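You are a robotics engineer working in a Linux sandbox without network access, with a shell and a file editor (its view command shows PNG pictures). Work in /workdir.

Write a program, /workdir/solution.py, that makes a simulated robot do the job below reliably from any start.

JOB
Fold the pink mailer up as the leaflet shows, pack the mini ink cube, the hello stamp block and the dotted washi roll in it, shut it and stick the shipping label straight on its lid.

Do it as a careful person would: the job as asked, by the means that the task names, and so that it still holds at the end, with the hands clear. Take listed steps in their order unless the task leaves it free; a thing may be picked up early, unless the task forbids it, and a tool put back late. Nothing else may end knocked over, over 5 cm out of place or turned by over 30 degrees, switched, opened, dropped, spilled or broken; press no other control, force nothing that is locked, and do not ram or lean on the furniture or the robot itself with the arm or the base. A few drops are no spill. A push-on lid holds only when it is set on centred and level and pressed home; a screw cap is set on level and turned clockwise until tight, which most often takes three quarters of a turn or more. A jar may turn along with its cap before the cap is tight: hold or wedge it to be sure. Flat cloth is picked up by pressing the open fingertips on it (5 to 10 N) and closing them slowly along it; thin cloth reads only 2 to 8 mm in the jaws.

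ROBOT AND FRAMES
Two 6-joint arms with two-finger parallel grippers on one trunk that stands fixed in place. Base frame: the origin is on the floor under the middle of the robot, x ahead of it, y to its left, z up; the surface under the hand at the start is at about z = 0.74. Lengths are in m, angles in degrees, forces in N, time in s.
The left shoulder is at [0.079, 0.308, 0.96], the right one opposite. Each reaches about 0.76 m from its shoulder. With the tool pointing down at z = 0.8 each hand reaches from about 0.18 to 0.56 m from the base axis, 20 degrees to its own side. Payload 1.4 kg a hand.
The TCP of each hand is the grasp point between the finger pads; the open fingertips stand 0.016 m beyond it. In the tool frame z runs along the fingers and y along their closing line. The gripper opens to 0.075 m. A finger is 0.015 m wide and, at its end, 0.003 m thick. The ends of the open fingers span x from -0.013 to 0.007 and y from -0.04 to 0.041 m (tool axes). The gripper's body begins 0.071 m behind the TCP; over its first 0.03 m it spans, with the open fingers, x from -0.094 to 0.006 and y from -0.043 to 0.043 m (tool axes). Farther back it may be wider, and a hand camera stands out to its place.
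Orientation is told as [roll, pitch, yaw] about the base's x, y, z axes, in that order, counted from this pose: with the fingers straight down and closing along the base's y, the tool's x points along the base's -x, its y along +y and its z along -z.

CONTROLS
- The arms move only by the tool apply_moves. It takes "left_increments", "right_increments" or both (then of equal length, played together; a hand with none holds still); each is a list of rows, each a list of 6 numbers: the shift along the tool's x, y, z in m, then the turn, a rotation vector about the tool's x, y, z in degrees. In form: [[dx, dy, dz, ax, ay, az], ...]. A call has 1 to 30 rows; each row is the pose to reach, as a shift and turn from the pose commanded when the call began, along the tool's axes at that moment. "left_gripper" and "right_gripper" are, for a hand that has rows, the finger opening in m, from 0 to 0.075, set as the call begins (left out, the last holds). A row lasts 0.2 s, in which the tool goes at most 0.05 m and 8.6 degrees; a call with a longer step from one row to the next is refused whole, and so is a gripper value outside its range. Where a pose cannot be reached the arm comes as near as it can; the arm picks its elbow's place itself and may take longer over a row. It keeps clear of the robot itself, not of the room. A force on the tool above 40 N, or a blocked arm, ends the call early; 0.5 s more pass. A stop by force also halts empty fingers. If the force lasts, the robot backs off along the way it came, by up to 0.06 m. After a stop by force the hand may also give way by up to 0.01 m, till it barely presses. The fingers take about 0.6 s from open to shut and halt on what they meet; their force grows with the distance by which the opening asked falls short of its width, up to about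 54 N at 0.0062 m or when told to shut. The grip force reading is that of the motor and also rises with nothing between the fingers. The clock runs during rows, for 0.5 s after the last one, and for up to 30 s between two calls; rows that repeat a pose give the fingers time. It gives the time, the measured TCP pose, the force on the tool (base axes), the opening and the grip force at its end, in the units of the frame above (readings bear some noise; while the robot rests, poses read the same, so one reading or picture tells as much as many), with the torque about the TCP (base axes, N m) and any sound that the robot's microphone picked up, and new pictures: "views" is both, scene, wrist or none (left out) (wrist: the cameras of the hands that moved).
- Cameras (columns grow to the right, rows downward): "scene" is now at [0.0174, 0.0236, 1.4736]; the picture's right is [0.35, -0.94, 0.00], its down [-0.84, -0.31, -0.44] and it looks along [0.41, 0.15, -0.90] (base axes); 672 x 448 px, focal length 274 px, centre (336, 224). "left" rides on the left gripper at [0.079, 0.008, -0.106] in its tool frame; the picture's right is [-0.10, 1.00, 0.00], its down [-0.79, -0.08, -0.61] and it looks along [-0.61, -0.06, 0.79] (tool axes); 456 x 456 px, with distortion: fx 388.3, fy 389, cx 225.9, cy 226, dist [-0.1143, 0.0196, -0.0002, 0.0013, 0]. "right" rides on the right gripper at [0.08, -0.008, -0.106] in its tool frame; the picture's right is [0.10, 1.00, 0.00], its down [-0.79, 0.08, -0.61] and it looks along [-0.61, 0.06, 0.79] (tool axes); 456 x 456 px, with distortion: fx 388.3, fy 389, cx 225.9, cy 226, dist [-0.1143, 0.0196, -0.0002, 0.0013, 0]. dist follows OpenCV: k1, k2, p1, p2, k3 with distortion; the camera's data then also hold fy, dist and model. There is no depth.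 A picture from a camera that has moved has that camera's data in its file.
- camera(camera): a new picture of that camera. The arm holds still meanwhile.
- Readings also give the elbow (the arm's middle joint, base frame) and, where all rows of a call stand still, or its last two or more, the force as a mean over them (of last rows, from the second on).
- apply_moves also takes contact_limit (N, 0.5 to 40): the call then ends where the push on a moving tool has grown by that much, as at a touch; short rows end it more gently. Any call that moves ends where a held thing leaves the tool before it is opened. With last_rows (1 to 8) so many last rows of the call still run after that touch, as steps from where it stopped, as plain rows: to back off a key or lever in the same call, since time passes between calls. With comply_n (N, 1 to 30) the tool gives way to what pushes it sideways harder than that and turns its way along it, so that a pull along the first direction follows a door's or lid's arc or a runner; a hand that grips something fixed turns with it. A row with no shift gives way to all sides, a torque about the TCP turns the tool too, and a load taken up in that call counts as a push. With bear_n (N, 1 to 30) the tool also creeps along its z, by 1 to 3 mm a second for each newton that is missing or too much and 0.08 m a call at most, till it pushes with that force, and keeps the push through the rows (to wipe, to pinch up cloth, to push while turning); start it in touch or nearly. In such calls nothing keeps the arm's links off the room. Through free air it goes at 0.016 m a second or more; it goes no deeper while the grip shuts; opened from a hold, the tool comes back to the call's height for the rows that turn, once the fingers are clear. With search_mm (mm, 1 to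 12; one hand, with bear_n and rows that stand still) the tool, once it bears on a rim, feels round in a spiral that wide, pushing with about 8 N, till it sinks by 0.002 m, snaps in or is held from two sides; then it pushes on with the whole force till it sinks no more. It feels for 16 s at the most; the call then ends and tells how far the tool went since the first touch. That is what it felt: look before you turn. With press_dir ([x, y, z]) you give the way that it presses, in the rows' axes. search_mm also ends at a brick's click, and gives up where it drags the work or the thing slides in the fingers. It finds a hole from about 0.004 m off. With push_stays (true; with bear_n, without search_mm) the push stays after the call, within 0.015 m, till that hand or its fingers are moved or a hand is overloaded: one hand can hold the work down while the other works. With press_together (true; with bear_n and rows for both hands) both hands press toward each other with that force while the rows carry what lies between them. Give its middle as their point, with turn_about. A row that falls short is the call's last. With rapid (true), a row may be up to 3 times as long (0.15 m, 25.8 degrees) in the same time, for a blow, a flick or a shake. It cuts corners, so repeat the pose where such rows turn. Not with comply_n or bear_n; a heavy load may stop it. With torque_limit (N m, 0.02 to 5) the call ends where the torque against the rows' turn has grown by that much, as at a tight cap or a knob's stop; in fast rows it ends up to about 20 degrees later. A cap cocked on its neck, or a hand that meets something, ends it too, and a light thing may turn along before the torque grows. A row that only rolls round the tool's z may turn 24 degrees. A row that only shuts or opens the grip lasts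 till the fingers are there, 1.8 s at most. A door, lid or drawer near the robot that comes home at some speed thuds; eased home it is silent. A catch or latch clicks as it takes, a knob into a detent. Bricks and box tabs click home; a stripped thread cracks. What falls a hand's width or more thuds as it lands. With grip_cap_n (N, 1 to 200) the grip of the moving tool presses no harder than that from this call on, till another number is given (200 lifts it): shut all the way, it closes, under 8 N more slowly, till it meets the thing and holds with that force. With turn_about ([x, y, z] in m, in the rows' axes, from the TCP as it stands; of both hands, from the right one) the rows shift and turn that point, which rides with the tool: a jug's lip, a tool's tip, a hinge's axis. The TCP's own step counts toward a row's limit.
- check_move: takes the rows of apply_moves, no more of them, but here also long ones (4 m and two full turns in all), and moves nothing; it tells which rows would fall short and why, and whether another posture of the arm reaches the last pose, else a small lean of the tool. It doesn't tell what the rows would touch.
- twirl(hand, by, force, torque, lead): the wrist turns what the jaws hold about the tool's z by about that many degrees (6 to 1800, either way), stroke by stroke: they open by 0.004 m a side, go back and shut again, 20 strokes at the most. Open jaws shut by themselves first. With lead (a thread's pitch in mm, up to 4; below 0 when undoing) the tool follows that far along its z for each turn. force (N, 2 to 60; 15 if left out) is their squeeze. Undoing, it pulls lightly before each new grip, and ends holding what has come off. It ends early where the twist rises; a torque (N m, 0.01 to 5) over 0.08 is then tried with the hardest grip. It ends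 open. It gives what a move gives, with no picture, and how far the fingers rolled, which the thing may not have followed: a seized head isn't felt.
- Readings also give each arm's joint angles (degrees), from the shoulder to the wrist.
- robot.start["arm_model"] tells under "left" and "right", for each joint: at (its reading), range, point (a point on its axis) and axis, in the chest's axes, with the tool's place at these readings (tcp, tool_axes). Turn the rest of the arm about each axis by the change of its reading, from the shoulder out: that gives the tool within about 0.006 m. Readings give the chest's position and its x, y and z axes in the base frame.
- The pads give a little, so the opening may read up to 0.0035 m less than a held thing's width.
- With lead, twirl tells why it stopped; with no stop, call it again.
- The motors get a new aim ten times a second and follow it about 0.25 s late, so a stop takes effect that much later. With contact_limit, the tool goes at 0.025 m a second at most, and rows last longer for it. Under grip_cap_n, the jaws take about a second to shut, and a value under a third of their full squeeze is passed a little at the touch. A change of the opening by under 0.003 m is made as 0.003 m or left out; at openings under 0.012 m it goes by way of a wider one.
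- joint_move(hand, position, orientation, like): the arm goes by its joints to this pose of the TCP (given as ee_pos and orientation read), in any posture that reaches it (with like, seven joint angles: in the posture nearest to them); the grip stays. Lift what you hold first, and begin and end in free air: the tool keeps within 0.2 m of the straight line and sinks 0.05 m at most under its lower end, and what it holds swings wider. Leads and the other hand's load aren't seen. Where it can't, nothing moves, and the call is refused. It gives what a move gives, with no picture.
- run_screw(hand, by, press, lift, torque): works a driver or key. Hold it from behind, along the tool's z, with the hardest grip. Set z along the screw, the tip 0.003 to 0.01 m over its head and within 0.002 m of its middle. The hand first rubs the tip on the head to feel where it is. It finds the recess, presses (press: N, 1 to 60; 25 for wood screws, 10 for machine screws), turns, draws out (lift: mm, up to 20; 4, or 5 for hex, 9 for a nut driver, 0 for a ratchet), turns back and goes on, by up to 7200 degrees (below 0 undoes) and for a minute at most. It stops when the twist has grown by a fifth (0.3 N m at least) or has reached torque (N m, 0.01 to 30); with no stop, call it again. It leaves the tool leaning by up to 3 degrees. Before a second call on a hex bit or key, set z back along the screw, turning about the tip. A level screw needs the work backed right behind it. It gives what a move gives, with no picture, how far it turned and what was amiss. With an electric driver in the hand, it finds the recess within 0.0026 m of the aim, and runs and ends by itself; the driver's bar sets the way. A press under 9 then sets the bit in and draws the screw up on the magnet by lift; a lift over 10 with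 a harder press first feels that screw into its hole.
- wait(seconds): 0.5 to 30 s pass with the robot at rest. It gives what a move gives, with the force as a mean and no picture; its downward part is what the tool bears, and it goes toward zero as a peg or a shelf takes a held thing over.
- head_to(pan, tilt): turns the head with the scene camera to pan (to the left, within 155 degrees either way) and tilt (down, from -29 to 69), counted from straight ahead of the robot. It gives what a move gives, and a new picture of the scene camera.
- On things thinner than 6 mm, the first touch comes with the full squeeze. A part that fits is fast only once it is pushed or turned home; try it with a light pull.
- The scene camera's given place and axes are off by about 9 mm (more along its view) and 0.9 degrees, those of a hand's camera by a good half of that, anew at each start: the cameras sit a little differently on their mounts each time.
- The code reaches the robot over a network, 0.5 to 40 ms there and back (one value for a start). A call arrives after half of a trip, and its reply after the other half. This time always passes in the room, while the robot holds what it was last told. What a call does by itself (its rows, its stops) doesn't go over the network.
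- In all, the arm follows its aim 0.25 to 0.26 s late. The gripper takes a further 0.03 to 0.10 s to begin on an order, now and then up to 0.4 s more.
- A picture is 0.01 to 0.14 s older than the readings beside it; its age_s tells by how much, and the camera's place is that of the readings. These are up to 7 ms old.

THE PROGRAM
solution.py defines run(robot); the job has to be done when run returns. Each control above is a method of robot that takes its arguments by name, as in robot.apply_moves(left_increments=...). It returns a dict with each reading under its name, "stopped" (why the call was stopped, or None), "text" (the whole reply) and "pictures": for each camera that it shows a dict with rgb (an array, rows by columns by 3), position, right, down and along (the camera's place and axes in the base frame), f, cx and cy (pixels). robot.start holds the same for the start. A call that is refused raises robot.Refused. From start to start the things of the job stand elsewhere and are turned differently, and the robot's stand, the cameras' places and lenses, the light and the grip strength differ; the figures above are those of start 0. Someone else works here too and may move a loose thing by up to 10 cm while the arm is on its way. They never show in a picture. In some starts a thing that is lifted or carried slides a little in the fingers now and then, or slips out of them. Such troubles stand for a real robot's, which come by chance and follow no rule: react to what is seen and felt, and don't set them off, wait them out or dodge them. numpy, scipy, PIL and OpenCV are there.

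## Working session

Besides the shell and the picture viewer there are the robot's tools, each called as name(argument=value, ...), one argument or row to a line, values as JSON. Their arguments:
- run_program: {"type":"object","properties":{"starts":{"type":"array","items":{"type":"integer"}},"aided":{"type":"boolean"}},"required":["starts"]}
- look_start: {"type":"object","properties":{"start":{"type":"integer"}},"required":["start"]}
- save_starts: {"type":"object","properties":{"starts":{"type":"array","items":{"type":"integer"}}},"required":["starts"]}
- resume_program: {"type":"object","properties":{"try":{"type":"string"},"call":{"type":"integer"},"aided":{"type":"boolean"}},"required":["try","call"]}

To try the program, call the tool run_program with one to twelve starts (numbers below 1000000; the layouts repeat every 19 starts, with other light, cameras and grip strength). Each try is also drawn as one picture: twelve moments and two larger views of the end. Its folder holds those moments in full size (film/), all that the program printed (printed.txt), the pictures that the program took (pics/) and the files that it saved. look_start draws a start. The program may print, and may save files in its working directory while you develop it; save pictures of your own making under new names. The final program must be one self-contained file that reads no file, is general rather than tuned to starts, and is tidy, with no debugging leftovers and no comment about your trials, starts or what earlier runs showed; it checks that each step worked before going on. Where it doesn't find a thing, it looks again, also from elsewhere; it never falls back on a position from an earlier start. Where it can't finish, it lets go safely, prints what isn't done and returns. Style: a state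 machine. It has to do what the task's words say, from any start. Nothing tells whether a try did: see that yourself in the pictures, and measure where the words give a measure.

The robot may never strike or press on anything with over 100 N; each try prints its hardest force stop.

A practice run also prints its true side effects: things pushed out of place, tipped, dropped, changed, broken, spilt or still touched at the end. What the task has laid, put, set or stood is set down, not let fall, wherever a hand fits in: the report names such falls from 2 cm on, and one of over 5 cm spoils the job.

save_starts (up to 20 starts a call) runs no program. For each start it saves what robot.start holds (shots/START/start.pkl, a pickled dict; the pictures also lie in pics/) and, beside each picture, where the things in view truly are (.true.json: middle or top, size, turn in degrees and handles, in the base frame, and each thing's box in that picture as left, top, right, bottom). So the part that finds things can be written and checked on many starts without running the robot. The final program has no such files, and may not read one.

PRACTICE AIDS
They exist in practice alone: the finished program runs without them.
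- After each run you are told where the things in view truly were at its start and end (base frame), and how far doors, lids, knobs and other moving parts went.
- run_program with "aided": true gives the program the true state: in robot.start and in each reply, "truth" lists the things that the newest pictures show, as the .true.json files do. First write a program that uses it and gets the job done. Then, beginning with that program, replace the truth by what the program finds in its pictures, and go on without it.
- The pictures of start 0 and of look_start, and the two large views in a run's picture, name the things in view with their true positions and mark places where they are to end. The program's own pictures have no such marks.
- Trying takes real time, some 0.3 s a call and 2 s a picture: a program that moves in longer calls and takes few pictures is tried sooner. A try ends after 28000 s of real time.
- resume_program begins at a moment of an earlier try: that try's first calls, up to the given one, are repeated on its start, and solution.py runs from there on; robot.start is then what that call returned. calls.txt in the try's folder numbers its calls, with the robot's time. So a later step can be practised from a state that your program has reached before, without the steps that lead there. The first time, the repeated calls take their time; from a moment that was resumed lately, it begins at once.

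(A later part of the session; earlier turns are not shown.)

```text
truly, at the start (base frame, m): pink mailer middle [0.437, 0.053, 0.75], turned 154.0 degrees; mini ink cube middle [0.251, 0.228, 0.758], turned 41.0 degrees; pink mailer inside top [0.435, 0.049, 0.752], turned 154.0 degrees; hello stamp block middle [0.445, 0.405, 0.758], turned 101.0 degrees; dotted washi roll middle [0.523, 0.264, 0.757], turned -74.0 degrees; shipping label middle [0.428, -0.281, 0.824], turned -92.0 degrees; pink mailer right front ear middle [0.378, 0.167, 0.75], turned to -0.0 degrees (shut 90.0, open 0.0); pink mailer right inner wall middle [0.285, 0.127, 0.75], turned to -0.0 degrees (shut 90.0, open 0.0); pink mailer right wall top middle [0.311, 0.114, 0.75], turned to -0.0 degrees (shut 90.0, open 0.0); label feeder middle [0.473, -0.283, 0.786], turned -92.0 degrees; pink mailer right outer wall middle [0.338, 0.101, 0.75], turned to 0.0 degrees (shut 90.0, open 0.0); pink mailer front wall middle [0.471, 0.123, 0.75], turned to 0.0 degrees (shut 90.0, open 0.0); pink mailer tuck flap middle [0.337, -0.151, 0.75], turned to -0.0 degrees (shut 90.0, open 0.0); pink mailer right back ear middle [0.311, 0.029, 0.75], turned to 0.0 degrees (shut 90.0, open 0.0); green project mat middle [0.421, 0.034, 0.744], turned -92.0 degrees; pink mailer left front ear middle [0.562, 0.077, 0.75], turned to -0.0 degrees (shut 90.0, open 0.0)
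truly, at the end (base frame, m): shipping label middle [0.352, 0.016, 0.803], turned -91.0 degrees; label feeder middle [0.473, -0.283, 0.786], turned -92.0 degrees; pink mailer left wall top middle [0.355, 0.119, 0.804], turned to 89.6 degrees (shut 90.0, open 0.0); pink mailer left inner wall middle [0.355, 0.116, 0.778], turned to 89.6 degrees (shut 90.0, open 0.0); pink mailer right wall top middle [0.351, -0.041, 0.803], turned to 91.8 degrees (shut 90.0, open 0.0); pink mailer right outer wall middle [0.351, -0.044, 0.777], turned to 89.5 degrees (shut 90.0, open 0.0); pink mailer right inner wall middle [0.351, -0.037, 0.778], turned to 87.5 degrees (shut 90.0, open 0.0)
truly, parts that move: pink mailer right front ear turns from 90 (shut) to 0 (open) degrees: -0 at the start, -0 to 154 on the way, 89.4 at the end; pink mailer right inner wall turns from 90 (shut) to 0 (open) degrees: -0 at the start, -0 to 110.1 on the way, 87.5 at the end; pink mailer right wall top turns from 90 (shut) to 0 (open) degrees: -0 at the start, -0.2 to 98.9 on the way, 91.8 at the end; pink mailer right outer wall turns from 90 (shut) to 0 (open) degrees: 0 at the start, 0 to 90.5 on the way, 89.5 at the end; pink mailer front wall turns from 90 (shut) to 0 (open) degrees: 0 at the start, 0 to 91.3 on the way, 89.3 at the end; pink mailer tuck flap turns from 90 (shut) to 0 (open) degrees: -0 at the start, -0 to 113.6 on the way, 88 at the end; pink mailer right back ear turns from 90 (shut) to 0 (open) degrees: 0 at the start, -8.4 to 153 on the way, 89.5 at the end; pink mailer left front ear turns from 90 (shut) to 0 (open) degrees: -0 at the start, -0 to 155.6 on the way, 89.4 at the end
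The mailer is folded, packed, shut and labelled.

start 245: the program ran to its end; ended at 1058 s after 740 calls; force stops 0; side effects: none; picture: runs/121_start245/film.png
truly, at the start (base frame, m): pink mailer middle [0.356, 0.047, 0.75], turned -38.0 degrees; mini ink cube middle [0.216, 0.363, 0.758], turned 49.0 degrees; pink mailer inside top [0.359, 0.05, 0.752], turned -38.0 degrees; hello stamp block middle [0.359, 0.422, 0.758], turned 49.0 degrees; dotted washi roll middle [0.475, 0.342, 0.757], turned 177.0 degrees; shipping label middle [0.385, -0.231, 0.824], turned -90.0 degrees; pink mailer front wall middle [0.308, -0.014, 0.75], turned to 0.0 degrees (shut 90.0, open 0.0); pink mailer left front ear middle [0.229, 0.05, 0.75], turned to -0.0 degrees (shut 90.0, open 0.0); pink mailer left outer wall middle [0.27, 0.115, 0.75], turned to 0.0 degrees (shut 90.0, open 0.0); pink mailer left wall top middle [0.246, 0.133, 0.75], turned to -0.0 degrees (shut 90.0, open 0.0); green project mat middle [0.367, 0.084, 0.744], turned -90.0 degrees; pink mailer right front ear middle [0.39, -0.076, 0.75], turned to -0.0 degrees (shut 90.0, open 0.0); pink mailer left inner wall middle [0.223, 0.151, 0.75], turned to -0.0 degrees (shut 90.0, open 0.0); pink mailer back wall middle [0.404, 0.109, 0.75], turned to -0.0 degrees (shut 90.0, open 0.0); pink mailer left back ear middle [0.323, 0.171, 0.75], turned to 0.0 degrees (shut 90.0, open 0.0); pink mailer left lid wing middle [0.38, 0.226, 0.75], turned to 0.0 degrees (shut 90.0, open 0.0)
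truly, at the end (base frame, m): shipping label middle [0.355, 0.065, 0.803], turned -87.0 degrees; label feeder middle [0.43, -0.231, 0.786], turned -90.0 degrees; pink mailer left wall top middle [0.355, 0.166, 0.803], turned to 93.9 degrees (shut 90.0, open 0.0); pink mailer left inner wall middle [0.355, 0.162, 0.777], turned to 85.3 degrees (shut 90.0, open 0.0); pink mailer lid middle [0.358, 0.085, 0.801], turned to 91.4 degrees (shut 90.0, open 0.0); pink mailer front wall middle [0.306, 0.084, 0.777], turned to 89.2 degrees (shut 90.0, open 0.0); pink mailer tuck flap middle [0.309, 0.084, 0.776], turned to 88.1 degrees (shut 90.0, open 0.0); pink mailer right wall top middle [0.361, 0.005, 0.804], turned to 86.3 degrees (shut 90.0, open 0.0); pink mailer right outer wall middle [0.361, 0.002, 0.777], turned to 89.5 degrees (shut 90.0, open 0.0); pink mailer back wall middle [0.409, 0.087, 0.777], turned to 91.2 degrees (shut 90.0, open 0.0); pink mailer right inner wall middle [0.36, 0.009, 0.778], turned to 92.9 degrees (shut 90.0, open 0.0); green project mat middle [0.367, 0.084, 0.744], turned -90.0 degrees
truly, parts that move: pink mailer front wall turns from 90 (shut) to 0 (open) degrees: 0 at the start, 0 to 91.4 on the way, 89.2 at the end; pink mailer left front ear turns from 90 (shut) to 0 (open) degrees: -0 at the start, -0 to 151.1 on the way, 89.4 at the end; pink mailer left outer wall turns from 90 (shut) to 0 (open) degrees: 0 at the start, 0 to 90.5 on the way, 89.5 at the end; pink mailer left wall top turns from 90 (shut) to 0 (open) degrees: -0 at the start, -0 to 98.3 on the way, 93.9 at the end; pink mailer right front ear turns from 90 (shut) to 0 (open) degrees: -0 at the start, -0 to 153.7 on the way, 89.4 at the end; pink mailer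 left inner wall turns from 90 (shut) to 0 (open) degrees: -0 at the start, -0 to 109.9 on the way, 85.3 at the end; pink mailer back wall turns from 90 (shut) to 0 (open) degrees: -0 at the start, -0 to 145.7 on the way, 91.2 at the end; pink mailer left back ear turns from 90 (shut) to 0 (open) degrees: 0 at the start, -21.5 to 153.5 on the way, 89.4 at the end
The mailer is folded, packed, shut and labelled.

start 246: the program ran to its end; ended at 1120 s after 793 calls; force stops 0; side effects: none; picture: runs/121_start246/film.png
truly, at the start (base frame, m): pink mailer middle [0.47, 0.014, 0.75], turned -100.0 degrees; mini ink cube middle [0.478, 0.261, 0.758], turned -173.0 degrees; pink mailer inside top [0.474, 0.013, 0.752], turned -100.0 degrees; hello stamp block middle [0.599, 0.241, 0.758], turned -39.0 degrees; dotted washi roll middle [0.341, 0.332, 0.757], turned 127.0 degrees; shipping label middle [0.537, -0.295, 0.824], turned -90.0 degrees; pink mailer right front ear middle [0.376, -0.073, 0.75], turned to -0.0 degrees (shut 90.0, open 0.0); pink mailer front wall middle [0.394, 0.028, 0.75], turned to 0.0 degrees (shut 90.0, open 0.0); pink mailer right outer wall middle [0.45, -0.094, 0.75], turned to 0.0 degrees (shut 90.0, open 0.0); pink mailer right wall top middle [0.445, -0.124, 0.75], turned to -0.0 degrees (shut 90.0, open 0.0); pink mailer right inner wall middle [0.439, -0.152, 0.75], turned to -0.0 degrees (shut 90.0, open 0.0); pink mailer left front ear middle [0.413, 0.128, 0.75], turned to -0.0 degrees (shut 90.0, open 0.0); pink mailer right back ear middle [0.527, -0.101, 0.75], turned to 0.0 degrees (shut 90.0, open 0.0); green project mat middle [0.519, 0.02, 0.744], turned -90.0 degrees; pink mailer back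 wall middle [0.547, 0.0, 0.75], turned to -0.0 degrees (shut 90.0, open 0.0); pink mailer left outer wall middle [0.49, 0.122, 0.75], turned to 0.0 degrees (shut 90.0, open 0.0)
truly, at the end (base frame, m): shipping label middle [0.398, 0.001, 0.803], turned -88.0 degrees; label feeder middle [0.583, -0.295, 0.786], turned -90.0 degrees; pink mailer left wall top middle [0.396, 0.103, 0.803], turned to 93.9 degrees (shut 90.0, open 0.0); pink mailer left outer wall middle [0.396, 0.106, 0.777], turned to 89.5 degrees (shut 90.0, open 0.0); pink mailer left inner wall middle [0.396, 0.099, 0.777], turned to 85.4 degrees (shut 90.0, open 0.0); pink mailer right wall top middle [0.4, -0.058, 0.804], turned to 88.5 degrees (shut 90.0, open 0.0); pink mailer right outer wall middle [0.4, -0.061, 0.777], turned to 89.5 degrees (shut 90.0, open 0.0); pink mailer right inner wall middle [0.4, -0.054, 0.778], turned to 90.8 degrees (shut 90.0, open 0.0); pink mailer right lid wing middle [0.4, -0.049, 0.782], turned to 91.0 degrees (shut 90.0, open 0.0)
truly, parts that move: pink mailer right front ear turns from 90 (shut) to 0 (open) degrees: -0 at the start, -0 to 155.8 on the way, 89.4 at the end; pink mailer front wall turns from 90 (shut) to 0 (open) degrees: 0 at the start, 0 to 91.3 on the way, 89.3 at the end; pink mailer right outer wall turns from 90 (shut) to 0 (open) degrees: 0 at the start, 0 to 90.5 on the way, 89.5 at the end; pink mailer right wall top turns from 90 (shut) to 0 (open) degrees: -0 at the start, -0.2 to 99.3 on the way, 88.5 at the end; pink mailer right inner wall turns from 90 (shut) to 0 (open) degrees: -0 at the start, -0 to 110.2 on the way, 90.8 at the end; pink mailer left front ear turns from 90 (shut) to 0 (open) degrees: -0 at the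 start, -0 to 150 on the way, 89.4 at the end; pink mailer right back ear turns from 90 (shut) to 0 (open) degrees: 0 at the start, -6.2 to 156.6 on the way, 89.7 at the end; pink mailer back wall turns from 90 (shut) to 0 (open) degrees: -0 at the start, -0 to 144.7 on the way, 91.2 at the end
square_up: the right hand cannot reach [378.  65.   9.]
The mailer is folded, packed, shut and labelled.
```

```bash
cd /workdir && S=1 dev/lg 121.237 | cut -c1-170 | head -70; cat dev/lg
```

```text
237: 0 survey l;6 calibrate l;52 make_room l;72 make_room l;96 make_room l;96 square_up l;126 raise_lid l;159 square_up l;159 stand_ear l;192 lift_front l;209 stand_back 

#!/bin/bash
# lg RUN[.START] [FROM TO] : log lines of calls FROM..TO;  without a range: troubles (S=1: all states)
r=${1%.*}; s=$([[ $1 == *.* ]] && echo start${1#*.} || echo '*')
for d in /workdir/runs/$(printf %03d $((10#$r)))_$s; do
if [ -z "$2" ]; then echo -n "${d##*start}: "; if [ -n "$S" ]; then grep -E '^(==|!!)|Error' $d/log.txt; else grep -E '^(==|!!)|Error' $d/log.txt | grep -B1 -E '^!!|Error' | grep -v '^--'; fi | sed -E 's/^== //; s/ (l|r)(eft|ight) f0/ \1/; s/ t=([0-9]+)[.0-9]*//; s/^!! [a-z_]+: /!/' | cut -c1-${W:-170} | tr '\n' ';' | cut -c1-1200; echo; [ -n "$E" ] && tail -1 $d/log.txt | cut -c1-330
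else awk -v a=$2 -v b=${3:-99999} '{ if (match($0,/^\[[0-9]+\]/)) n=substr($0,2,RLENGTH-2)+0; if (n>=a && n<=b) print }' $d/log.txt | grep -E "${G:-.}" | grep -vE "${V:-settle}" | sed -E 's/^(\[[0-9]+\] )[a-z_]+\//\1/' | cut -c1-${W:-170}; fi; done; true
```

```bash
cd /workdir && cat src/58_strokes.py
```

```text
# ---------------------------------------------------------------------------------------------
# Holding the mailer still

def hold_floor(hand):
    press_on(hand, "floor", [stance((0, 42, CARD), 90, (35, 90), at=(6, 0, 0))], 56, 24)


def hold_floor_middle(hand):
    press_on(hand, "floor's middle", [stance((0, 18, CARD), 90, (40, 90), at=(6, 0, 0))], 56, 24)


def hold_side_wall(hand):
    poses = [stance((-10, 110, CARD), side, (36, side), at=(6, 0, 0)) for side in (100, 90, 110)]
    press_on(hand, "side wall", poses, 40, 26)


def hold_side_flap(hand):
    poses = [stance((-12, 172, CARD), side, (38, side), at=(6, 0, 0)) for side in range(105, 131, 5)]
    press_on(hand, "side flap", poses, 30, 18)


def hold_wall_top(hand):
    press_on(hand, "wall top", [stance((10, 79, 56.5), 190, (31, 90))], 0, 17, inward=0.07)


def hold_label(hand):
    spot = (LABEL_PLACE + 26 * EX) * (1, SIDE[hand.name], 1)
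    poses = [stance(spot, camera_side, (lean, towards), at=(6, 0, 0))
             for camera_side, lean, towards in lattice((90, 112, 135), (15, 28, 40, 47), (90, 72, 58, 45))]
    press_on(hand, "label", poses, 0, 11)


def press_on(hand, part, poses, gap, force, inward=0.0):
    if hand.holds != part:
        pose = hand.roomiest(poses, gap, force)
        hand.approach(shifted(pose, 22 * EZ), gap)
        hand.go(shifted(pose, 8 * EZ), speed=40)
        hand.settle()
        hand.holds = part
        for push in (2, force):
            hand.go(pose, speed=20, push=-push * vec(0, inward, 1))
        require(norm(hand.miss() / (24, 24, 11)) < 1, f"the fingers do not stay on the {part}")


def on_front_wall(z):
    return stance((-HALF_DEPTH, 45, z), 90, (42, 90), at=(6, 0, 0))


def hold_front_wall(hand):
    if hand.holds != "pinch":
        hand.approach(on_front_wall(80), 34)
        hand.go(on_front_wall(33))
        hand.settle()
        pinch_wall(hand)


def slide_tray(hand, goal):
    """Takes the tray along by the wall that is held."""
    hand.go(hand.here())
    hand.body.move(hand.name, goal @ inverse(hand.tracker.box) @ hand.body.goal(hand.name), speed=30)
    hand.tracker.put_box(*plan_of(goal), 10, 8)
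    hand.let_go()
    hand.room.look([hand.name])


def pinch_wall(hand):
    hand.holds = "pinch"
    hand.pinch(30)
    require(0.5 < hand.gap() < 9, "the front wall is not in the fingers")
    hand.go(hand.here(), push=-14 * EZ)


# ---------------------------------------------------------------------------------------------
# Folding. A crease keeps a good half of its greatest bend, so most are bent well past their place.
# Card that lies flat is first raised by friction, with a fingertip pressed against its edge.

def polar(angle):
    return vec(cos(angle), sin(angle))


def pry_lid(hand, force):
    """Raises the lid and the back wall a little by the tuck flap's side edge."""
    def pose(angle, out=0, up=0):
        ahead, height = (160 if angle else 163) * polar(angle)
        return stance((HALF_DEPTH + ahead, 67.4 + out, height + up), 180, (max(25, angle), 180), (6, 90), at=(6, 30, 0))

    def push(angle, inward, onward):
        return -onward * sin(angle), -inward, onward * cos(angle)

    hand.approach(pose(0, 8, 20), 60)
    hand.go(pose(0, 7, 1), speed=40)
    hand.go(pose(0, 3), speed=20, push=push(0, 1, -2.5))
    hand.go(pose(0), push=push(0, force, -2.5))
    up, down = range(4, 49, 4), range(44, 19, -4)
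    hand.go(*map(pose, up), push=[push(angle, force, 1) for angle in up])
    require(hand.miss()[1] > -17, "the lid has slipped off the finger")
    hand.dwell(1.5)
    hand.go(*map(pose, down), pose(20, 10), push=[push(angle, force * (angle - 20) / 28, 0) for angle in down])
    hand.go(pose(20, 20, 40))


def behind_lid(angle, radius=168, off=0):
    lean, depth, towards, y = between(angle, (8, 56, 9, 117, 52), (22, 56, 9, 130, 38), (35, 56, 8, 128, 38),
                                      (60, 55, 5, 102, 38), (85, 54, 1, 88, 38), (125, 40, 0, 86, 40))
    return stance(on("lid", (HALF_DEPTH + radius, y, -depth - off), back=angle), 180, (lean, towards), at=(6, 0, 0))


def lift_lid(hand, top):
    """Slips the shut fingers under the raised tuck flap and swings the back wall up to an angle.
    Returns the angle from which they did."""
    start = max(8.0, hand.tracker.angles["back"] - 8)
    hand.approach(shifted(behind_lid(start), vec(0, 84 - behind_lid(start)[1, 3], 6)))
    hand.go(shifted(hand.here(), vec(0, -10, -6)), behind_lid(start))
    angles = np.linspace(start, top, 12)
    hand.stroke(map(behind_lid, angles), [(-0.7 * sin(angle), -0.8, 0.7 * cos(angle)) for angle in angles], 70)
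    return start


def swing_lid(hand, top):
    """Bends the back wall to an angle and lets it spring back."""
    start = lift_lid(hand, top)
    hand.go(*map(behind_lid, np.linspace(top, max(start, top / 3), 6)), speed=90)
    hand.by(0, 50, 10)


def bend_back_wall_over(hand, top, force):
    def near_crease(angle):
        return behind_lid(angle, 44, max(0, 140 - angle) / 2)

    lift_lid(hand, 135)
    hand.go(near_crease(135))
    push = force * vec(-0.5, 0, -0.65)
    hand.stroke(map(near_crease, (135, 142, top, top)), [(-2.2, 0, 0), (-3.3, 0, -2), push, push], 20)
    hand.dwell(8)
    hand.go(*map(near_crease, range(140, 109, -10)))
    hand.by(16, 0, 0)
    hand.by(0, 110, 0)


def bend_far(hand, pose, push, start, end, way_in):
    """Leads a small panel from one angle to another, harder where it lags, holds it there and lets it spring back."""
    hand.approach(hand.off_the_walls(shifted(pose(start - 20), way_in)))
    hand.go(hand.off_the_walls(shifted(pose(start - 20), 18 * EY)), pose(start - 20))
    angles, extra = np.linspace(start - 10, end, int((end - start) / 10) + 2), np.zeros(3)
    for stage in np.array_split(angles, len(angles) // 4 + 1):
        for part in (stage, stage[-1:], stage[-1:]):
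            hand.go(*map(pose, part), push=[push(angle) + extra for angle in part])
            if norm(hand.miss()) < 7.5:
                break
            extra -= np.clip(hand.miss() / 10, -1, 1)
        extra /= 2
    followed = norm(hand.miss()) < 14
    hand.dwell(8)
    hand.go(*map(pose, range(140, 9, -10)), hand.off_the_walls(shifted(pose(0), way_in)), speed=80)
    require(followed, "the card did not follow the finger")


def tuck_back_ear(hand, end):
    back = hand.tracker.angles["back"]

    def pose(ear):
        lean, towards, height, sag = between(
            ear, (0, 42, 83, 10, 0), (22, 48, 84, 10, 0), (45, 50, 85, 12, 0),
            (68, 55, 90, 17, 0), (85, 60, 102, 22, 0), (92, 54, 135, 27, 0),
            (105, 45, 155, 27, 0), (130, 45, 164, 26, 6), (160, 45, 173, 25, 8))
        point = on("left back ear", (HALF_DEPTH + height, EAR_HINGE + 38, -6), back=back - sag, left_back_ear=ear)
        return stance(point, 170, (lean, towards))

    bend_far(hand, pose, lambda ear: (*(-1.2 * polar(ear)), 0), hand.angle("back ear") - 12, end, (0, 35, 30))


def tuck_front_ear(hand, end):
    def pose(ear):
        camera_side, lean, towards, height = between(
            ear, (-20, 98, 36, 108, 12), (60, 106, 42, 110, 12), (85, 108, 43, 104, 14), (120, 94, 46, 90, 16),
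            (160, 88, 50, 76, 20))
        point = (-HALF_DEPTH - height, EAR_HINGE + 38, -3 - 4 * abs(sin(ear)))
        return stance(on("left front ear", point, front=89, left_front_ear=ear), camera_side, (lean, towards))

    bend_far(hand, pose, lambda ear: (*(1.2 * polar(-ear)), 0), hand.angle("front ear") - 2, end, (0, 25, 40))


def fold_wing(hand):
    """The finger keeps well inside the wing's edge while it points along the wing, and later pushes a little outwards
    so as not to slide towards the crease. The lid sways under the push."""
    start = hand.angle("wing")

    def pose(wing):
        lean, towards, radius = between(wing, (0, 52, 82, 36), (25, 54, 83, 33), (50, 56, 84, 33), (90, 58, 105, 38),
                                        (120, 58, 135, 37), (160, 58, 165, 37))
        sway = min(0.6 * max(wing - start, 0), np.interp(wing, (20, 50, 90, 160), (12, 10, 0, -5.5)))
        point = on("left wing", (LID_HINGE + 48, WING_HINGE + radius, -6), back=90, lid=sway, left_wing=wing)
        return stance(point, 170, (lean, towards))

    def push(wing):
        force, behind = between(wing, (0, 0, 0), (15, 2.8, 0), (45, 3, 0), (80, 3, 15), (110, 2.2, 0))
        return *(-force * polar(wing - behind)), 0

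    bend_far(hand, pose, push, start - 5, 160, (-5, 32, 20))


def at_flat_ear(angle, radius=47, up=0, tilt=-2):
    return stance((-72, EAR_HINGE + radius * cos(angle), radius * sin(angle) + up), 180, (tilt, 90), at=(0, -1.8, 0))


def pry_front_ear(hand, force):
    hand.approach(at_flat_ear(0, 56, 30))
    hand.go(at_flat_ear(0, 55, 10))
    hand.go(at_flat_ear(0, 54, 1), speed=40)
    hand.go(at_flat_ear(0, 50), speed=20, push=(0, -1, -2.5))
    hand.go(at_flat_ear(0), push=(0, -force, -2.5))
    angles = range(10, 71, 10)
    pushes = [(0, *(0.5 * polar(a + 90) - np.interp(a, (30, 70), (force, 2)) * polar(a))) for a in angles]
    hand.stroke(map(at_flat_ear, angles), pushes, 42)
    hand.go(at_flat_ear(60, 60), at_flat_ear(30, 62))


def stand_front_ear(hand):
    if apart(hand.here(), at_flat_ear(30, 62))[0] > 8:
        hand.approach(at_flat_ear(30, 62))
    hand.go(*(at_flat_ear(*spot, tilt=15) for spot in ((5, 52), (5, 42), (25, 34))),
            *(at_flat_ear(angle, 32, tilt=10) for angle in range(45, 151, 15)), push=(0, -0.5, 0))
    hand.dwell(8)
    hand.go(*(at_flat_ear(angle, 32, tilt=10) for angle in range(135, 59, -15)))
    hand.by(0, 5, 35)


def lift_front_wall(hand):
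    """Bends the front wall up, using its standing ear as a handle."""
    def pose(front, up=0):
        point = on("left front ear", (-82, 120, CARD / 2), front=front, left_front_ear=90)
        return stance(point + up * EZ, 180, (front / 4, 0), at=(0, 0, -6))

    start = hand.tracker.angles["front"]
    hand.approach(pose(start, 30), 34)
    hand.go(pose(start))
    hand.settle()
    hand.holds = "pinch"
    for force in (4, 3, 5, 2, 4):  # the ear has to swivel between the pads, and a light grip comes out unevenly
        if hand.gap() < 10:
            hand.body.grip(hand.name, 16)
        hand.pinch(force)
        if 4.5 < hand.body.reply[hand.name + "_grasp_force"] < 11:
            break
    angles = np.linspace(start + 3, 92, 18)
    hand.stroke(map(pose, angles), [5 * vec(sin(angle + 42), 0, cos(angle + 42)) for angle in angles], 30)
    hand.dwell(3)
    hand.stroke(map(pose, (82, 72, 62)), np.zeros((3, 3)), 40)
    hand.let_go()


def raise_front_wall(hand):
    """Pushes the half raised front wall upright with one finger and takes hold of it."""
    def pose(front):
        x, y, z = on("front", (-104.3, 45, 0), front=front)
        return stance((x, y, max(z - 20, 6)), 90, (42, 90), at=(6, -28, 0))

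    angles = np.linspace(hand.tracker.angles["front"], 90, 8)
    hand.approach(shifted(pose(angles[0]), vec(-9, 0, 45)), 56)
    hand.go(shifted(pose(angles[0]), vec(-9, 0, 0)))
    hand.stroke(map(pose, angles), [(3, 0, 2 * cos(angle)) for angle in angles], 40)
    hand.go(shifted(on_front_wall(22), vec(16, 0, 9)), gap=32, push=(2, 0, 0), speed=25)
    hand.go(shifted(on_front_wall(22), vec(4, 0, 8)), gap=10, speed=25)
    hand.go(on_front_wall(22), speed=30)
    pinch_wall(hand)


def on_side_flap(outer, top, inner, reach):
    """y and z of a point on the back of the side flap's last panel."""
    return (vec(HALF_WIDTH, CARD / 2) + WALL * polar(outer) + (INNER_HINGE - TOP_HINGE) * polar(outer + top)
            + reach * polar(outer + top + inner) + 1.8 * polar(outer + top + inner - 90))


def at_side_flap(spot, tilt=-2, gap=0):
    """The fingertip that is nearer the middle at (y, z)."""
    lean = np.interp(spot[0], (120, 165), (22, 0))
    return stance((-28, *spot), 180, (lean, 180), (tilt, 90), at=(6, -gap / 2 - 1, 0))


def curl_side_flap(hand, force):
    """Raises the side flap's end, after easing its creases out of the way they lay."""
    def seat(push):
        hand.go(at_side_flap((202, 4)), at_side_flap((200, 1)), speed=50)
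        hand.go(at_side_flap((196, 0.5)), speed=20, push=(0, -1, -2.5))
        hand.go(at_side_flap((195, 0.5)), push=(0, -push, -2.5))

    def pose(angle, radius=57):
        return at_side_flap(vec(138, 0.3) + radius * polar(angle))

    hand.approach(at_side_flap((204, 40)))
    hand.go(at_side_flap((204, 10)))
    seat(force - 1)
    hand.go(pose(13), speed=20, push=(0, 1 - force, 0))
    hand.go(*[pose(13, 58)] * 5, pose(13, 64), push=[(0, -push, 0) for push in (2, 1.3, 0.8, 0.4, 0, 0)])
    seat(force)
    angles = range(5, 76, 5)
    pushes = [(0, *(0.5 * polar(min(a, 42) + 90) - np.interp(a, (30, 60, 75), (force + 1, 4, 2.5)) * polar(min(a, 42))))
              for a in angles]
    hand.stroke(map(pose, angles), pushes)
    hand.go(at_side_flap((175, 45)), at_side_flap((202, 40)))


def raise_side_wall(hand):
    """Stands the outer wall up and brings the rest of the flap over its top."""
    hand.travel(at_side_flap((202, 40)))
    hand.go(at_side_flap((200, 12), 6))
    stages_by_gap = {0: [(0, 30, 5), (0, 38, 8), (3, 42, 10), (10, 48, 11), (20, 50, 11), (30, 50, 11), (40, 52, 11)],
                     16: [(50, 54, 12)], 33: [(60, 58, 12)], 50: [(68, 62, 13)], 62: [(72, 67, 13), (75, 70, 13)]}
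    for gap, stages in stages_by_gap.items():
        poses, pushes = [], []
        for outer, top, inner in stages:
            tilt, slope = np.interp(outer, (0, 10, 40, 75), (6, 10, 10, 32)), outer + top + inner
            tip, edge = on_side_flap(outer, top, inner, 31), on_side_flap(outer, top, inner, 52)
            poses.append(at_side_flap(tip if slope > 101 - tilt else edge - 21 * polar(101 - tilt), tilt, gap))
            lever = (tip if slope > 91 else edge) - (HALF_WIDTH, CARD / 2)
            pushes.append((0, *force_for(lever, lever - WALL * polar(outer), (80, 65))))
        hand.stroke(poses, pushes, 45, gap=gap)


def force_for(first_lever, second_lever, moments):
    """The force in a plane that has given moments about two creases."""
    return np.linalg.solve([(-lever[1], lever[0]) for lever in (first_lever, second_lever)], moments)


def roll_side_wall(hand):
    """The outer finger stands the outer wall right up. Only then the inner one leads the rest down over the ears."""
    hand.body.clicked = False
    for top, inner, gap, reach, tilt, *push in (
            (68, 12, 45, 32, 28, -1.5, -0.5), (76, 16, 44, 31, 20, -0.7, -2), (80, 35, 39, 31, 10, 0, -3),
            (85, 52, 34, 33, 1, 0.5, -3), (90, 62, 30, 36, -2, 0.5, -2), (90, 70, 25, 37, -3, 0.5, -1),
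            (90, 84, 15, 37, 0, 0.5, 1.5)):
        pose, lag = at_side_flap(on_side_flap(89, top, inner, reach), tilt, gap), 3 + inner / 18
        for _ in range(3):
            hand.go(pose, push=(0, *push), gap=gap, grip_cap_n=35)
            if hand.miss()[2] < lag:
                break
            hand.go(pose, push=(0, push[0] + 2.5, push[1]))  # frees the outer pad, which clings to the wall
        require((hand.miss()[1:] < (12, lag + 7)).all(), "the inner wall does not go down")


def click_side_wall(hand):
    """Squeezes the doubled wall, which brings its tab over the slot, and cants the fingers, which drags it down."""
    def pose(tilt, depth):
        gap = 9 + depth * abs(sin(tilt))
        return at_side_flap((75, 55 - depth * cos(tilt) + gap * sin(tilt)), tilt, gap)

    hand.holds = "pinch"
    for depth, force in ((36, 9), (39, 14), (42, 5)):
        if not hand.body.clicked:
            for _ in range(3):
                hand.go(pose(1, depth), gap=16, push=(0, 1, 2))
                hand.pinch(35)
                if hand.gap() < 10.5:
                    break
            hand.go(*(pose(tilt, depth) for tilt in range(0, -12, -1)), push=(0, 0.5, -6), gap=0, grip_cap_n=force)
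    hand.let_go()
    hand.by(0, 0, 20)


def press_side_wall(hand):
    press_on(hand, "wall top", [stance((-5, 81, 57), 90, (7, 90), at=(6, 0, 0))], 24, 19, inward=0.05)
    hand.let_go()


def fold_tuck_flap(hand):
    def pose(flap, out=0):
        bent = folded(np.eye(4), {"back": 90, "lid": -flap / 5.5, "flap": flap})["flap"]
        upright = folded(np.eye(4), {"back": 90})["flap"]
        return bent @ inverse(upright) @ stance((HALF_DEPTH, 46 + out, 168), 90, (50, 90), at=(6, 0, 0))

    start = max(0.0, hand.tracker.angles["flap"])
    hand.approach(pose(start, 55), 40)
    hand.go(pose(start))
    hand.settle()
    hand.holds = "pinch"
    hand.pinch(25)
    hand.go(*map(pose, np.linspace(start, 83, 17)))
    hand.dwell(6)
    hand.go(*map(pose, range(80, 44, -5)))
    hand.go(hand.here(), gap=36)
    hand.holds = None
    hand.go(pose(45, 55))
    hand.body.arms[hand.name].in_step = False


def over_lid(point, lean, finger):
    return stance(point, 90, (28, 90), (lean, 180), at=(6, finger, 0))


def on_lid(lid):
    return over_lid(on("lid", (LID_HINGE + 67, 0, 0), back=90, lid=lid), 15, 26)


def open_lid(hand):
    """Swings a half shut lid back by its tuck flap."""
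    def pose(lid):
        return stance(on("flap", (FLAP_HINGE + 16, 42, 24), back=90, lid=lid, flap=45), 180, (56, 95), at=(6, 0, 0))

    angles = np.linspace(hand.tracker.angles["lid"] + 3, -22, 10)
    hand.approach(shifted(pose(angles[0]), 55 * EY))
    hand.go(*map(pose, angles), pose(0), pose(25))
    hand.by(0, 55, 0)


def steer_lid(hand, softness):
    """Brings the lid down with the fingers apart: one tip bends the flap in behind the front wall, then the other
    bears on the lid. At first the lid gives way to the push on the flap, the more the softer its crease has become."""
    hinge, start = on("back", (LID_HINGE, 0, CARD / 2), back=90), hand.tracker.angles["lid"]

    def stage(lid, gap, flap, reach, *moments):
        point, crease = (on("flap", (FLAP_HINGE + x, 0, 0), back=90, lid=lid, flap=flap) for x in (reach, 0))
        return (over_lid(point, np.interp(lid, (20, 60), (22, 38)), -gap / 2),
                np.insert(force_for((point - hinge)[::2], (point - crease)[::2], moments), 1, 0))

    poses, pushes = zip(*(stage(start + softness * give, 44, *rest) for give, *rest in (
        (0, 46, 35, 0, 0), (7, 55, 36, 50, 24), (11, 65, 36, 80, 45), (12, 78, 35, 90, 70), (12, 92, 34, 90, 100))))
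    hand.approach(shifted(poses[0], vec(0, 90, 25)), 44)
    hand.go(shifted(poses[0], vec(4, 0, 14)))
    hand.settle()
    hand.stroke(poses, pushes, 35)
    extra = np.zeros(2)
    for lid, gap, *rest in ((15, 44, 104, 33, 110, 105), (26, 40, 110, 32, 140, 100), (37, 36, 113, 32, 170, 100),
                            (47, 36, 114, 32, 180, 100), (56, 36, 114, 31, 190, 100), (63, 36, 114, 31, 190, 100),
                            (73, 36, 109, 31, 200, 95)):
        pose, push = stage(max(lid, start + 12 * softness), gap, *rest)
        goal = (place(pose, (6, -gap / 2, 0)) - hinge) * (1, 0, 1)
        ways = np.array([unit(goal), cross(EY, unit(goal))])
        for _ in range(4):
            hand.stroke([pose, pose], [push - extra @ ways] * 2, 35, gap=gap, grip_cap_n=5)
            tip = goal + hand.miss() * (1, 0, 1)
            lags = vec(norm(tip) - norm(goal), ways[1] @ tip / 2)
            extra = np.clip(extra + 0.25 * lags, -0.5, (2.5, 1.5))
            if lags.max() < 2.5:
                break
        require(lags.max() < 6, "the lid does not come down with its flap bent in")
    hand.go(on_lid(76) @ frame((0, 8, 0)), push=-3 * EZ)


def press_lid(hand):
    hand.go(on_lid(76), gap=52, push=-3 * EZ)
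    hand.stroke(map(on_lid, (83, 90, 90)), -np.outer((4, 4, 7), EZ), 25)
    require(hand.miss()[2] < 14, "the lid does not go down")
    hand.stroke([on_lid(90)] * 2, -np.outer((10, 14), EZ))
    hand.dwell(5)
    hand.go(hand.here())
    hand.by(0, 0, 40)
```

```bash
cd /workdir && grep -E '^(==|!!)' runs/121_start237/log.txt | cut -c1-140 | sed -n 10,40p
```

```text
== 192 lift_front left f0 t=274.2
== 209 stand_back left f0 t=295.3
== 239 first_back_ear left f0 t=344.5
== 263 stand_front left f0 t=382.4
== 285 side_wall left f0 t=409.0
== 332 seat_wall left f0 t=460.2
== 346 change_sides left f0 t=475.4
== 351 other_ears right f0 t=482.5
== 391 side_wall right f0 t=547.8
!! side_wall: a move was cut short (the arm would meet the robot's body)
== 426 side_wall right f1 t=589.7
!! side_wall: the right outer fold does not hold
== 479 side_wall right f2 t=646.3
!! side_wall: a move was cut short (the arm would meet the robot's body)
== 500 side_wall right f3 t=673.8
!! side_wall: a move was cut short (the arm would meet the robot's body)
== 526 side_wall right f4 t=704.9
!! side_wall: a move was cut short (the arm would meet the robot's body)
== 552 side_wall right f5 t=735.6
== 600 seat_wall right f0 t=789.8
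== 615 pack right f0 t=811.0
== 651 pack right f0 t=863.1
!! pack: the ink cube is not in the fingers
== 668 pack right f1 t=893.6
== 702 pack right f0 t=935.7
!! pack: the stamp block has been moved
== 709 pack right f1 t=953.7
== 742 pack right f0 t=1004.7
== 747 wing right f0 t=1014.4
== 771 wing left f0 t=1063.7
== 802 tuck_flap left f0 t=1113.4
```

```bash
cd /workdir && cat dev/harness.py
```

```text
# ================= practice harness (not part of the final program) =================
import pickle, base64, zlib, time, traceback, copy, sys
np.set_printoptions(precision=1, suppress=True, linewidth=200)
SHORT={'front wall':'front','back wall':'back','lid':'lid','tuck flap':'flap'}
for _s in HANDS: SHORT.update({_s+' outer wall':_s+' outer',_s+' wall top':_s+' top',_s+' inner wall':_s+' inner',_s+' front ear':_s+' front ear',_s+' back ear':_s+' back ear',_s+' lid wing':_s+' wing'})
def abbr(n): return n if ' ' not in n else ''.join(w[0] for w in n.split())
LOGF=[]
def log(*a):
    if not LOGF: LOGF.append(open('log.txt','w'))
    print(*a,file=LOGF[0],flush=True)
def plain(o):
    if isinstance(o,dict): return {k:plain(v) for k,v in o.items()}
    if isinstance(o,(list,tuple)): return type(o)(plain(v) for v in o)
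    if type(o).__name__ in globals() and hasattr(o,'__dict__'): return {'__cls__':type(o).__name__,**{k:plain(v) for k,v in o.__dict__.items() if k not in('robot','edges','reply','views') and not(k=='tracker' and isinstance(o,Body))}}
    return o
def unplain(o):
    if isinstance(o,dict):
        d={k:unplain(v) for k,v in o.items() if k!='__cls__'}
        if '__cls__' not in o: return d
        x=object.__new__(globals()[o['__cls__']]); x.__dict__.update(d); return x
    if isinstance(o,(list,tuple)): return type(o)(unplain(v) for v in o)
    return o
class Spy:
    def __init__(s,robot,n=0): s._r=robot; s.n=n; s.start=robot.start; s.Refused=robot.Refused; s.truth=robot.start.get('truth'); s.t=0
    def __getattr__(s,name):
        def call(**kw):
            s.n+=1; o=getattr(s._r,name)(**kw); s.truth=o.get('truth'); s.t=o.get('time',s.t)
            odd={k:v for k,v in o.items() if not any(w in k for w in('left_','right_','joints allow','chest','head pan','text','time','pictures','truth','taken','so far')) and v}
            if odd: log('  call',s.n,name,str(odd.get('stopped') or odd)[:200],*([o[h+'_wrist_force'] for h in HANDS] if o.get('stopped') else []))
            return o
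        return call
G={}
def truth_now():
    T={t['name']:t for t in G['spy'].truth or []}
    S={SHORT[n[12:]]:t for n,t in T.items() if n[12:] in SHORT}; A={n:t['now'] for n,t in S.items()}; m=T.get('pink mailer')
    if m and not m['tilt']:
        Bi=inverse(frame(vec(*m['centre'])*1e3,turn((m['yaw']+90)*EZ)))
        for n,t in S.items():
            par=PANELS[n].parent
            if par not in A and par!='floor' and PANELS[par].parent=='floor':
                p=place(Bi,vec(*t['pivot'])*1e3)-PANELS[par].pivot*(1,1,0); A[par]=round(atan2(p[2],p@unit(PANELS[par].pivot*(1,1,0))))
    return T,A
def overlay(tr,view,edges=None):
    im=view.rgb[...,::-1].copy(); k=1
    if view.name=='scene':
        k=3; c=view.project(tr.box[:3,3]+[30,0,20]).astype(int); o=np.clip(c-76,0,[672-152,448-152]); im=cv2.resize(im[o[1]:o[1]+152,o[0]:o[0]+152],None,fx=3,fy=3,interpolation=cv2.INTER_CUBIC)
    else: o=np.zeros(2)
    f=lambda p:tuple(np.round(((p-o+.5)*k-.5)*8).astype(int).clip(-30000,30000).tolist())
    poses=tr.panels(); eye=view.pose[:3,3]; hid=tr.robot_mask(view)
    for n,P in poses.items():
        pts=place(P,np.c_[RIMS[n][:,:2],np.full(len(RIMS[n]),CARD/2)]); px=view.project(pts); ok=view.inside(px)&(first_hit(poses,eye,pts,n)>.99)&(sample(hid,px,0)==0)
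        for p in px[ok]: cv2.circle(im,f(p),5,(255,60,0),-1,cv2.LINE_AA,3)
    if edges is not None:
        for p,m in zip(edges.target,edges.miss): cv2.circle(im,f(p),6,(0,255,255) if abs(m)<1.5 else (0,0,255),-1,cv2.LINE_AA,3)
    return im if view.name=='scene' else im[::-1,::-1].copy()
_update=Tracker.update
def spy_update(self,views,*a,**k):
    pre=copy.deepcopy(plain(self)); r=_update(self,views,*a,**k)
    if 'spy' not in G: return r
    n=G['spy'].n; T,A=truth_now(); sd=np.sqrt(np.diag(self.cover))
    pickle.dump(dict(tr=pre,post=plain(self),views=plain(views),a=a,k=k,truth=G['spy'].truth),open(f'u{n:04d}.pkl','wb'))
    for e in self.edges: cv2.imwrite(f'o{n:04d}{e.view.name[0]}.jpg',overlay(self,e.view,e),[1,88])
    m=T.get('pink mailer')
    log(f'[{n}] look',''.join(v.name[0] for v in views),'box',self.state[BOX_AT+np.array([0,1,5])],tb(m),'agr %.2f '%self.agreement()+'/'.join(str(len(e.miss)) for e in self.edges),
        ' '.join(f"{abbr(c)}={v:.0f}"+(f"~{s:.0f}" if s>1.5 else '')+(f"({A[c]:.0f})" if c in A else '') for (c,v),s in zip(self.angles.items(),sd[CREASE_AT:]) if abs(v)>.5 or abs(A.get(c,0))>.5))
    return r
Tracker.update=spy_update
def dump_job(job):
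    r=job.room
    return dict(tr=plain(job.tracker),arms=plain(job.body.arms),mat=r.mat,poses=[t.pose for t in(r.label,*r.items)],holds={n:h.holds for n,h in job.hands.items()},worker=job.worker.name,
        load=r.load and (r.load[0],r.items.index(r.load[1])),rest={k:v for k,v in job.__dict__.items() if isinstance(v,(str,int,float,tuple,list,set,np.ndarray,type(None)))})
def load_job(job,d):
    r=job.room; job.tracker.__dict__.update(unplain(d['tr']).__dict__); job.body.arms=unplain(d['arms']); r.mat=d['mat']
    for t,p in zip((r.label,*r.items),d['poses']): t.pose=p
    for n,h in job.hands.items(): h.holds=d['holds'][n]
    job.worker,job.helper=job.hands[d['worker']],job.hands[OTHER[d['worker']]]; r.load=d['load'] and (d['load'][0],r.items[d['load'][1]]); job.__dict__.update(d['rest'])
    if r.mat is not None: r.furnish()
def checkpoint(job,name):
    n=G['spy'].n; pickle.dump((n,dump_job(job)),open(f'c{n:04d}.pkl','wb')); log(f'== {n} {name} t={G["spy"].t}')
def restore(robot):
    if RESUME is None: G['spy']=Spy(robot); G['job']=Job(G['spy']); return G['job']
    n,d=pickle.loads(zlib.decompress(base64.b85decode(RESUME))); G['spy']=Spy(robot,n)
    if 'left_ee_pos' not in robot.start: G['spy'].start=G['spy'].wait(seconds=.5)
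    G['job']=job=Job(G['spy']); load_job(job,d); return job
def where(skip=('go','move','follow','swing','by','stroke','play','send','spy_send','where','step','run','main','grip','st','spy_update','<genexpr>','<lambda>')):
    f=sys._getframe(); out=[]
    while f:
        if f.f_globals is globals() and f.f_code.co_name not in skip: out.append(f.f_code.co_name)
        f=f.f_back
    return '/'.join(out[:2][::-1])
LAST={}
def st(job,tag='',hands=HANDS,every=False):
    b=job.body; B=inverse(job.tracker.box); T,A=truth_now(); m=T.get('pink mailer')
    now={abbr(c):f'{A[c]:.0f}' for c in CREASES if c in A}; now['']=tb(m)
    for k,n in THINGS.items():
        if n in T: now[k]='%.0f,%.0f,%.0f,%.0f'%(*to_world(T[n]['centre']),wrap(T[n]['yaw']))+(f' t{T[n]["tilt"]}' if T[n]['tilt'] else '')
    ch={k:v for k,v in now.items() if v and (every or LAST.get(k,'0')!=v) and v!='-0'}; LAST.update(now)
    log(re.sub(r'(?<=[\[ ]) +|\.(?=[ \]])','',f'[{G["spy"].n}] {tag} '+' '.join(f"{h[0]}{(B@b.pose(h))[:3,3].round()} e{B[:3,:3]@(b.pose(h)-b.goal(h))[:3,3]} F{(B[:3,:3]@b.force(h)).round()} g{b.gap(h):.1f}/{b.reply[h+'_grasp_force']:.0f}" for h in hands)+(' W%.0f/%.0f'%tuple(norm(np.array(b.reply[h+'_wrist_force'])) for h in HANDS))),' '.join(f'{k}:{v}' for k,v in ch.items()))
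THINGS={'teal':'mini ink cube','tan':'hello stamp block','purple':'dotted washi roll','white':'shipping label'}
_send=Body.send
def spy_send(self,commands,*a,**k):
    hands=list(commands)
    try: return _send(self,commands,*a,**k)
    finally:
        if 'spy' in G:
            st(G['job'],where(),hands)
            for h in hands: a_=self.arms[h]; pickle.dump((G['spy'].n,where(),h,plain(a_),read_joints(self.reply,h),self.reply[h+'_wrist_force']),open('moves.pkl','ab'))
Body.send=spy_send
_find=Thing.find
def spy_find(self,view,*a,**k):
    pre=dict(self.__dict__); ok=_find(self,view,*a,**k)
    if 'spy' in G:
        n=G['spy'].n; t=truth_now()[0].get(THINGS[self.tint]); pickle.dump(dict(view=plain(view),a=a,thing=self.tint,self=pre),open(f'f{n:04d}{self.tint}.pkl','wb'))
        log(f'[{n}] find {self.tint} {view.name[0]}',plan_of(self.pose) if ok else 'NOT FOUND',t and (to_world(t['centre']),t['yaw'],t['tilt']))
    return ok
Thing.find=spy_find
def ang(n): return truth_now()[1].get(n,np.nan)
def tb(m): return '' if not m else 'T%.0f,%.0f,%.0f'%(m['centre'][0]*1e3,m['centre'][1]*1e3,wrap(m['yaw']+90))+(' z%.0f t%s'%(m['centre'][2]*1e3-750,m['tilt']) if m['tilt'] or m['centre'][2]>.7505 else '')
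def main(robot):
    job=restore(robot); bad=0
    while job.state and job.state not in UNTIL and bad<MAXFAIL:
        checkpoint(job,f'{job.state} {job.worker.name} f{job.failures}'); job.step(); bad+=job.failures>0
    checkpoint(job,f'END {job.state}'); job.body.view('scene'); st(job,'end',[],True)
_print=print
def print(*a,**k):
    if 'spy' in G and not k: log('!!',*a)
    _print(*a,**k)
def run(robot):
    try: main(robot)
    except Exception as e: log('!!',traceback.format_exc()[-700:])
```

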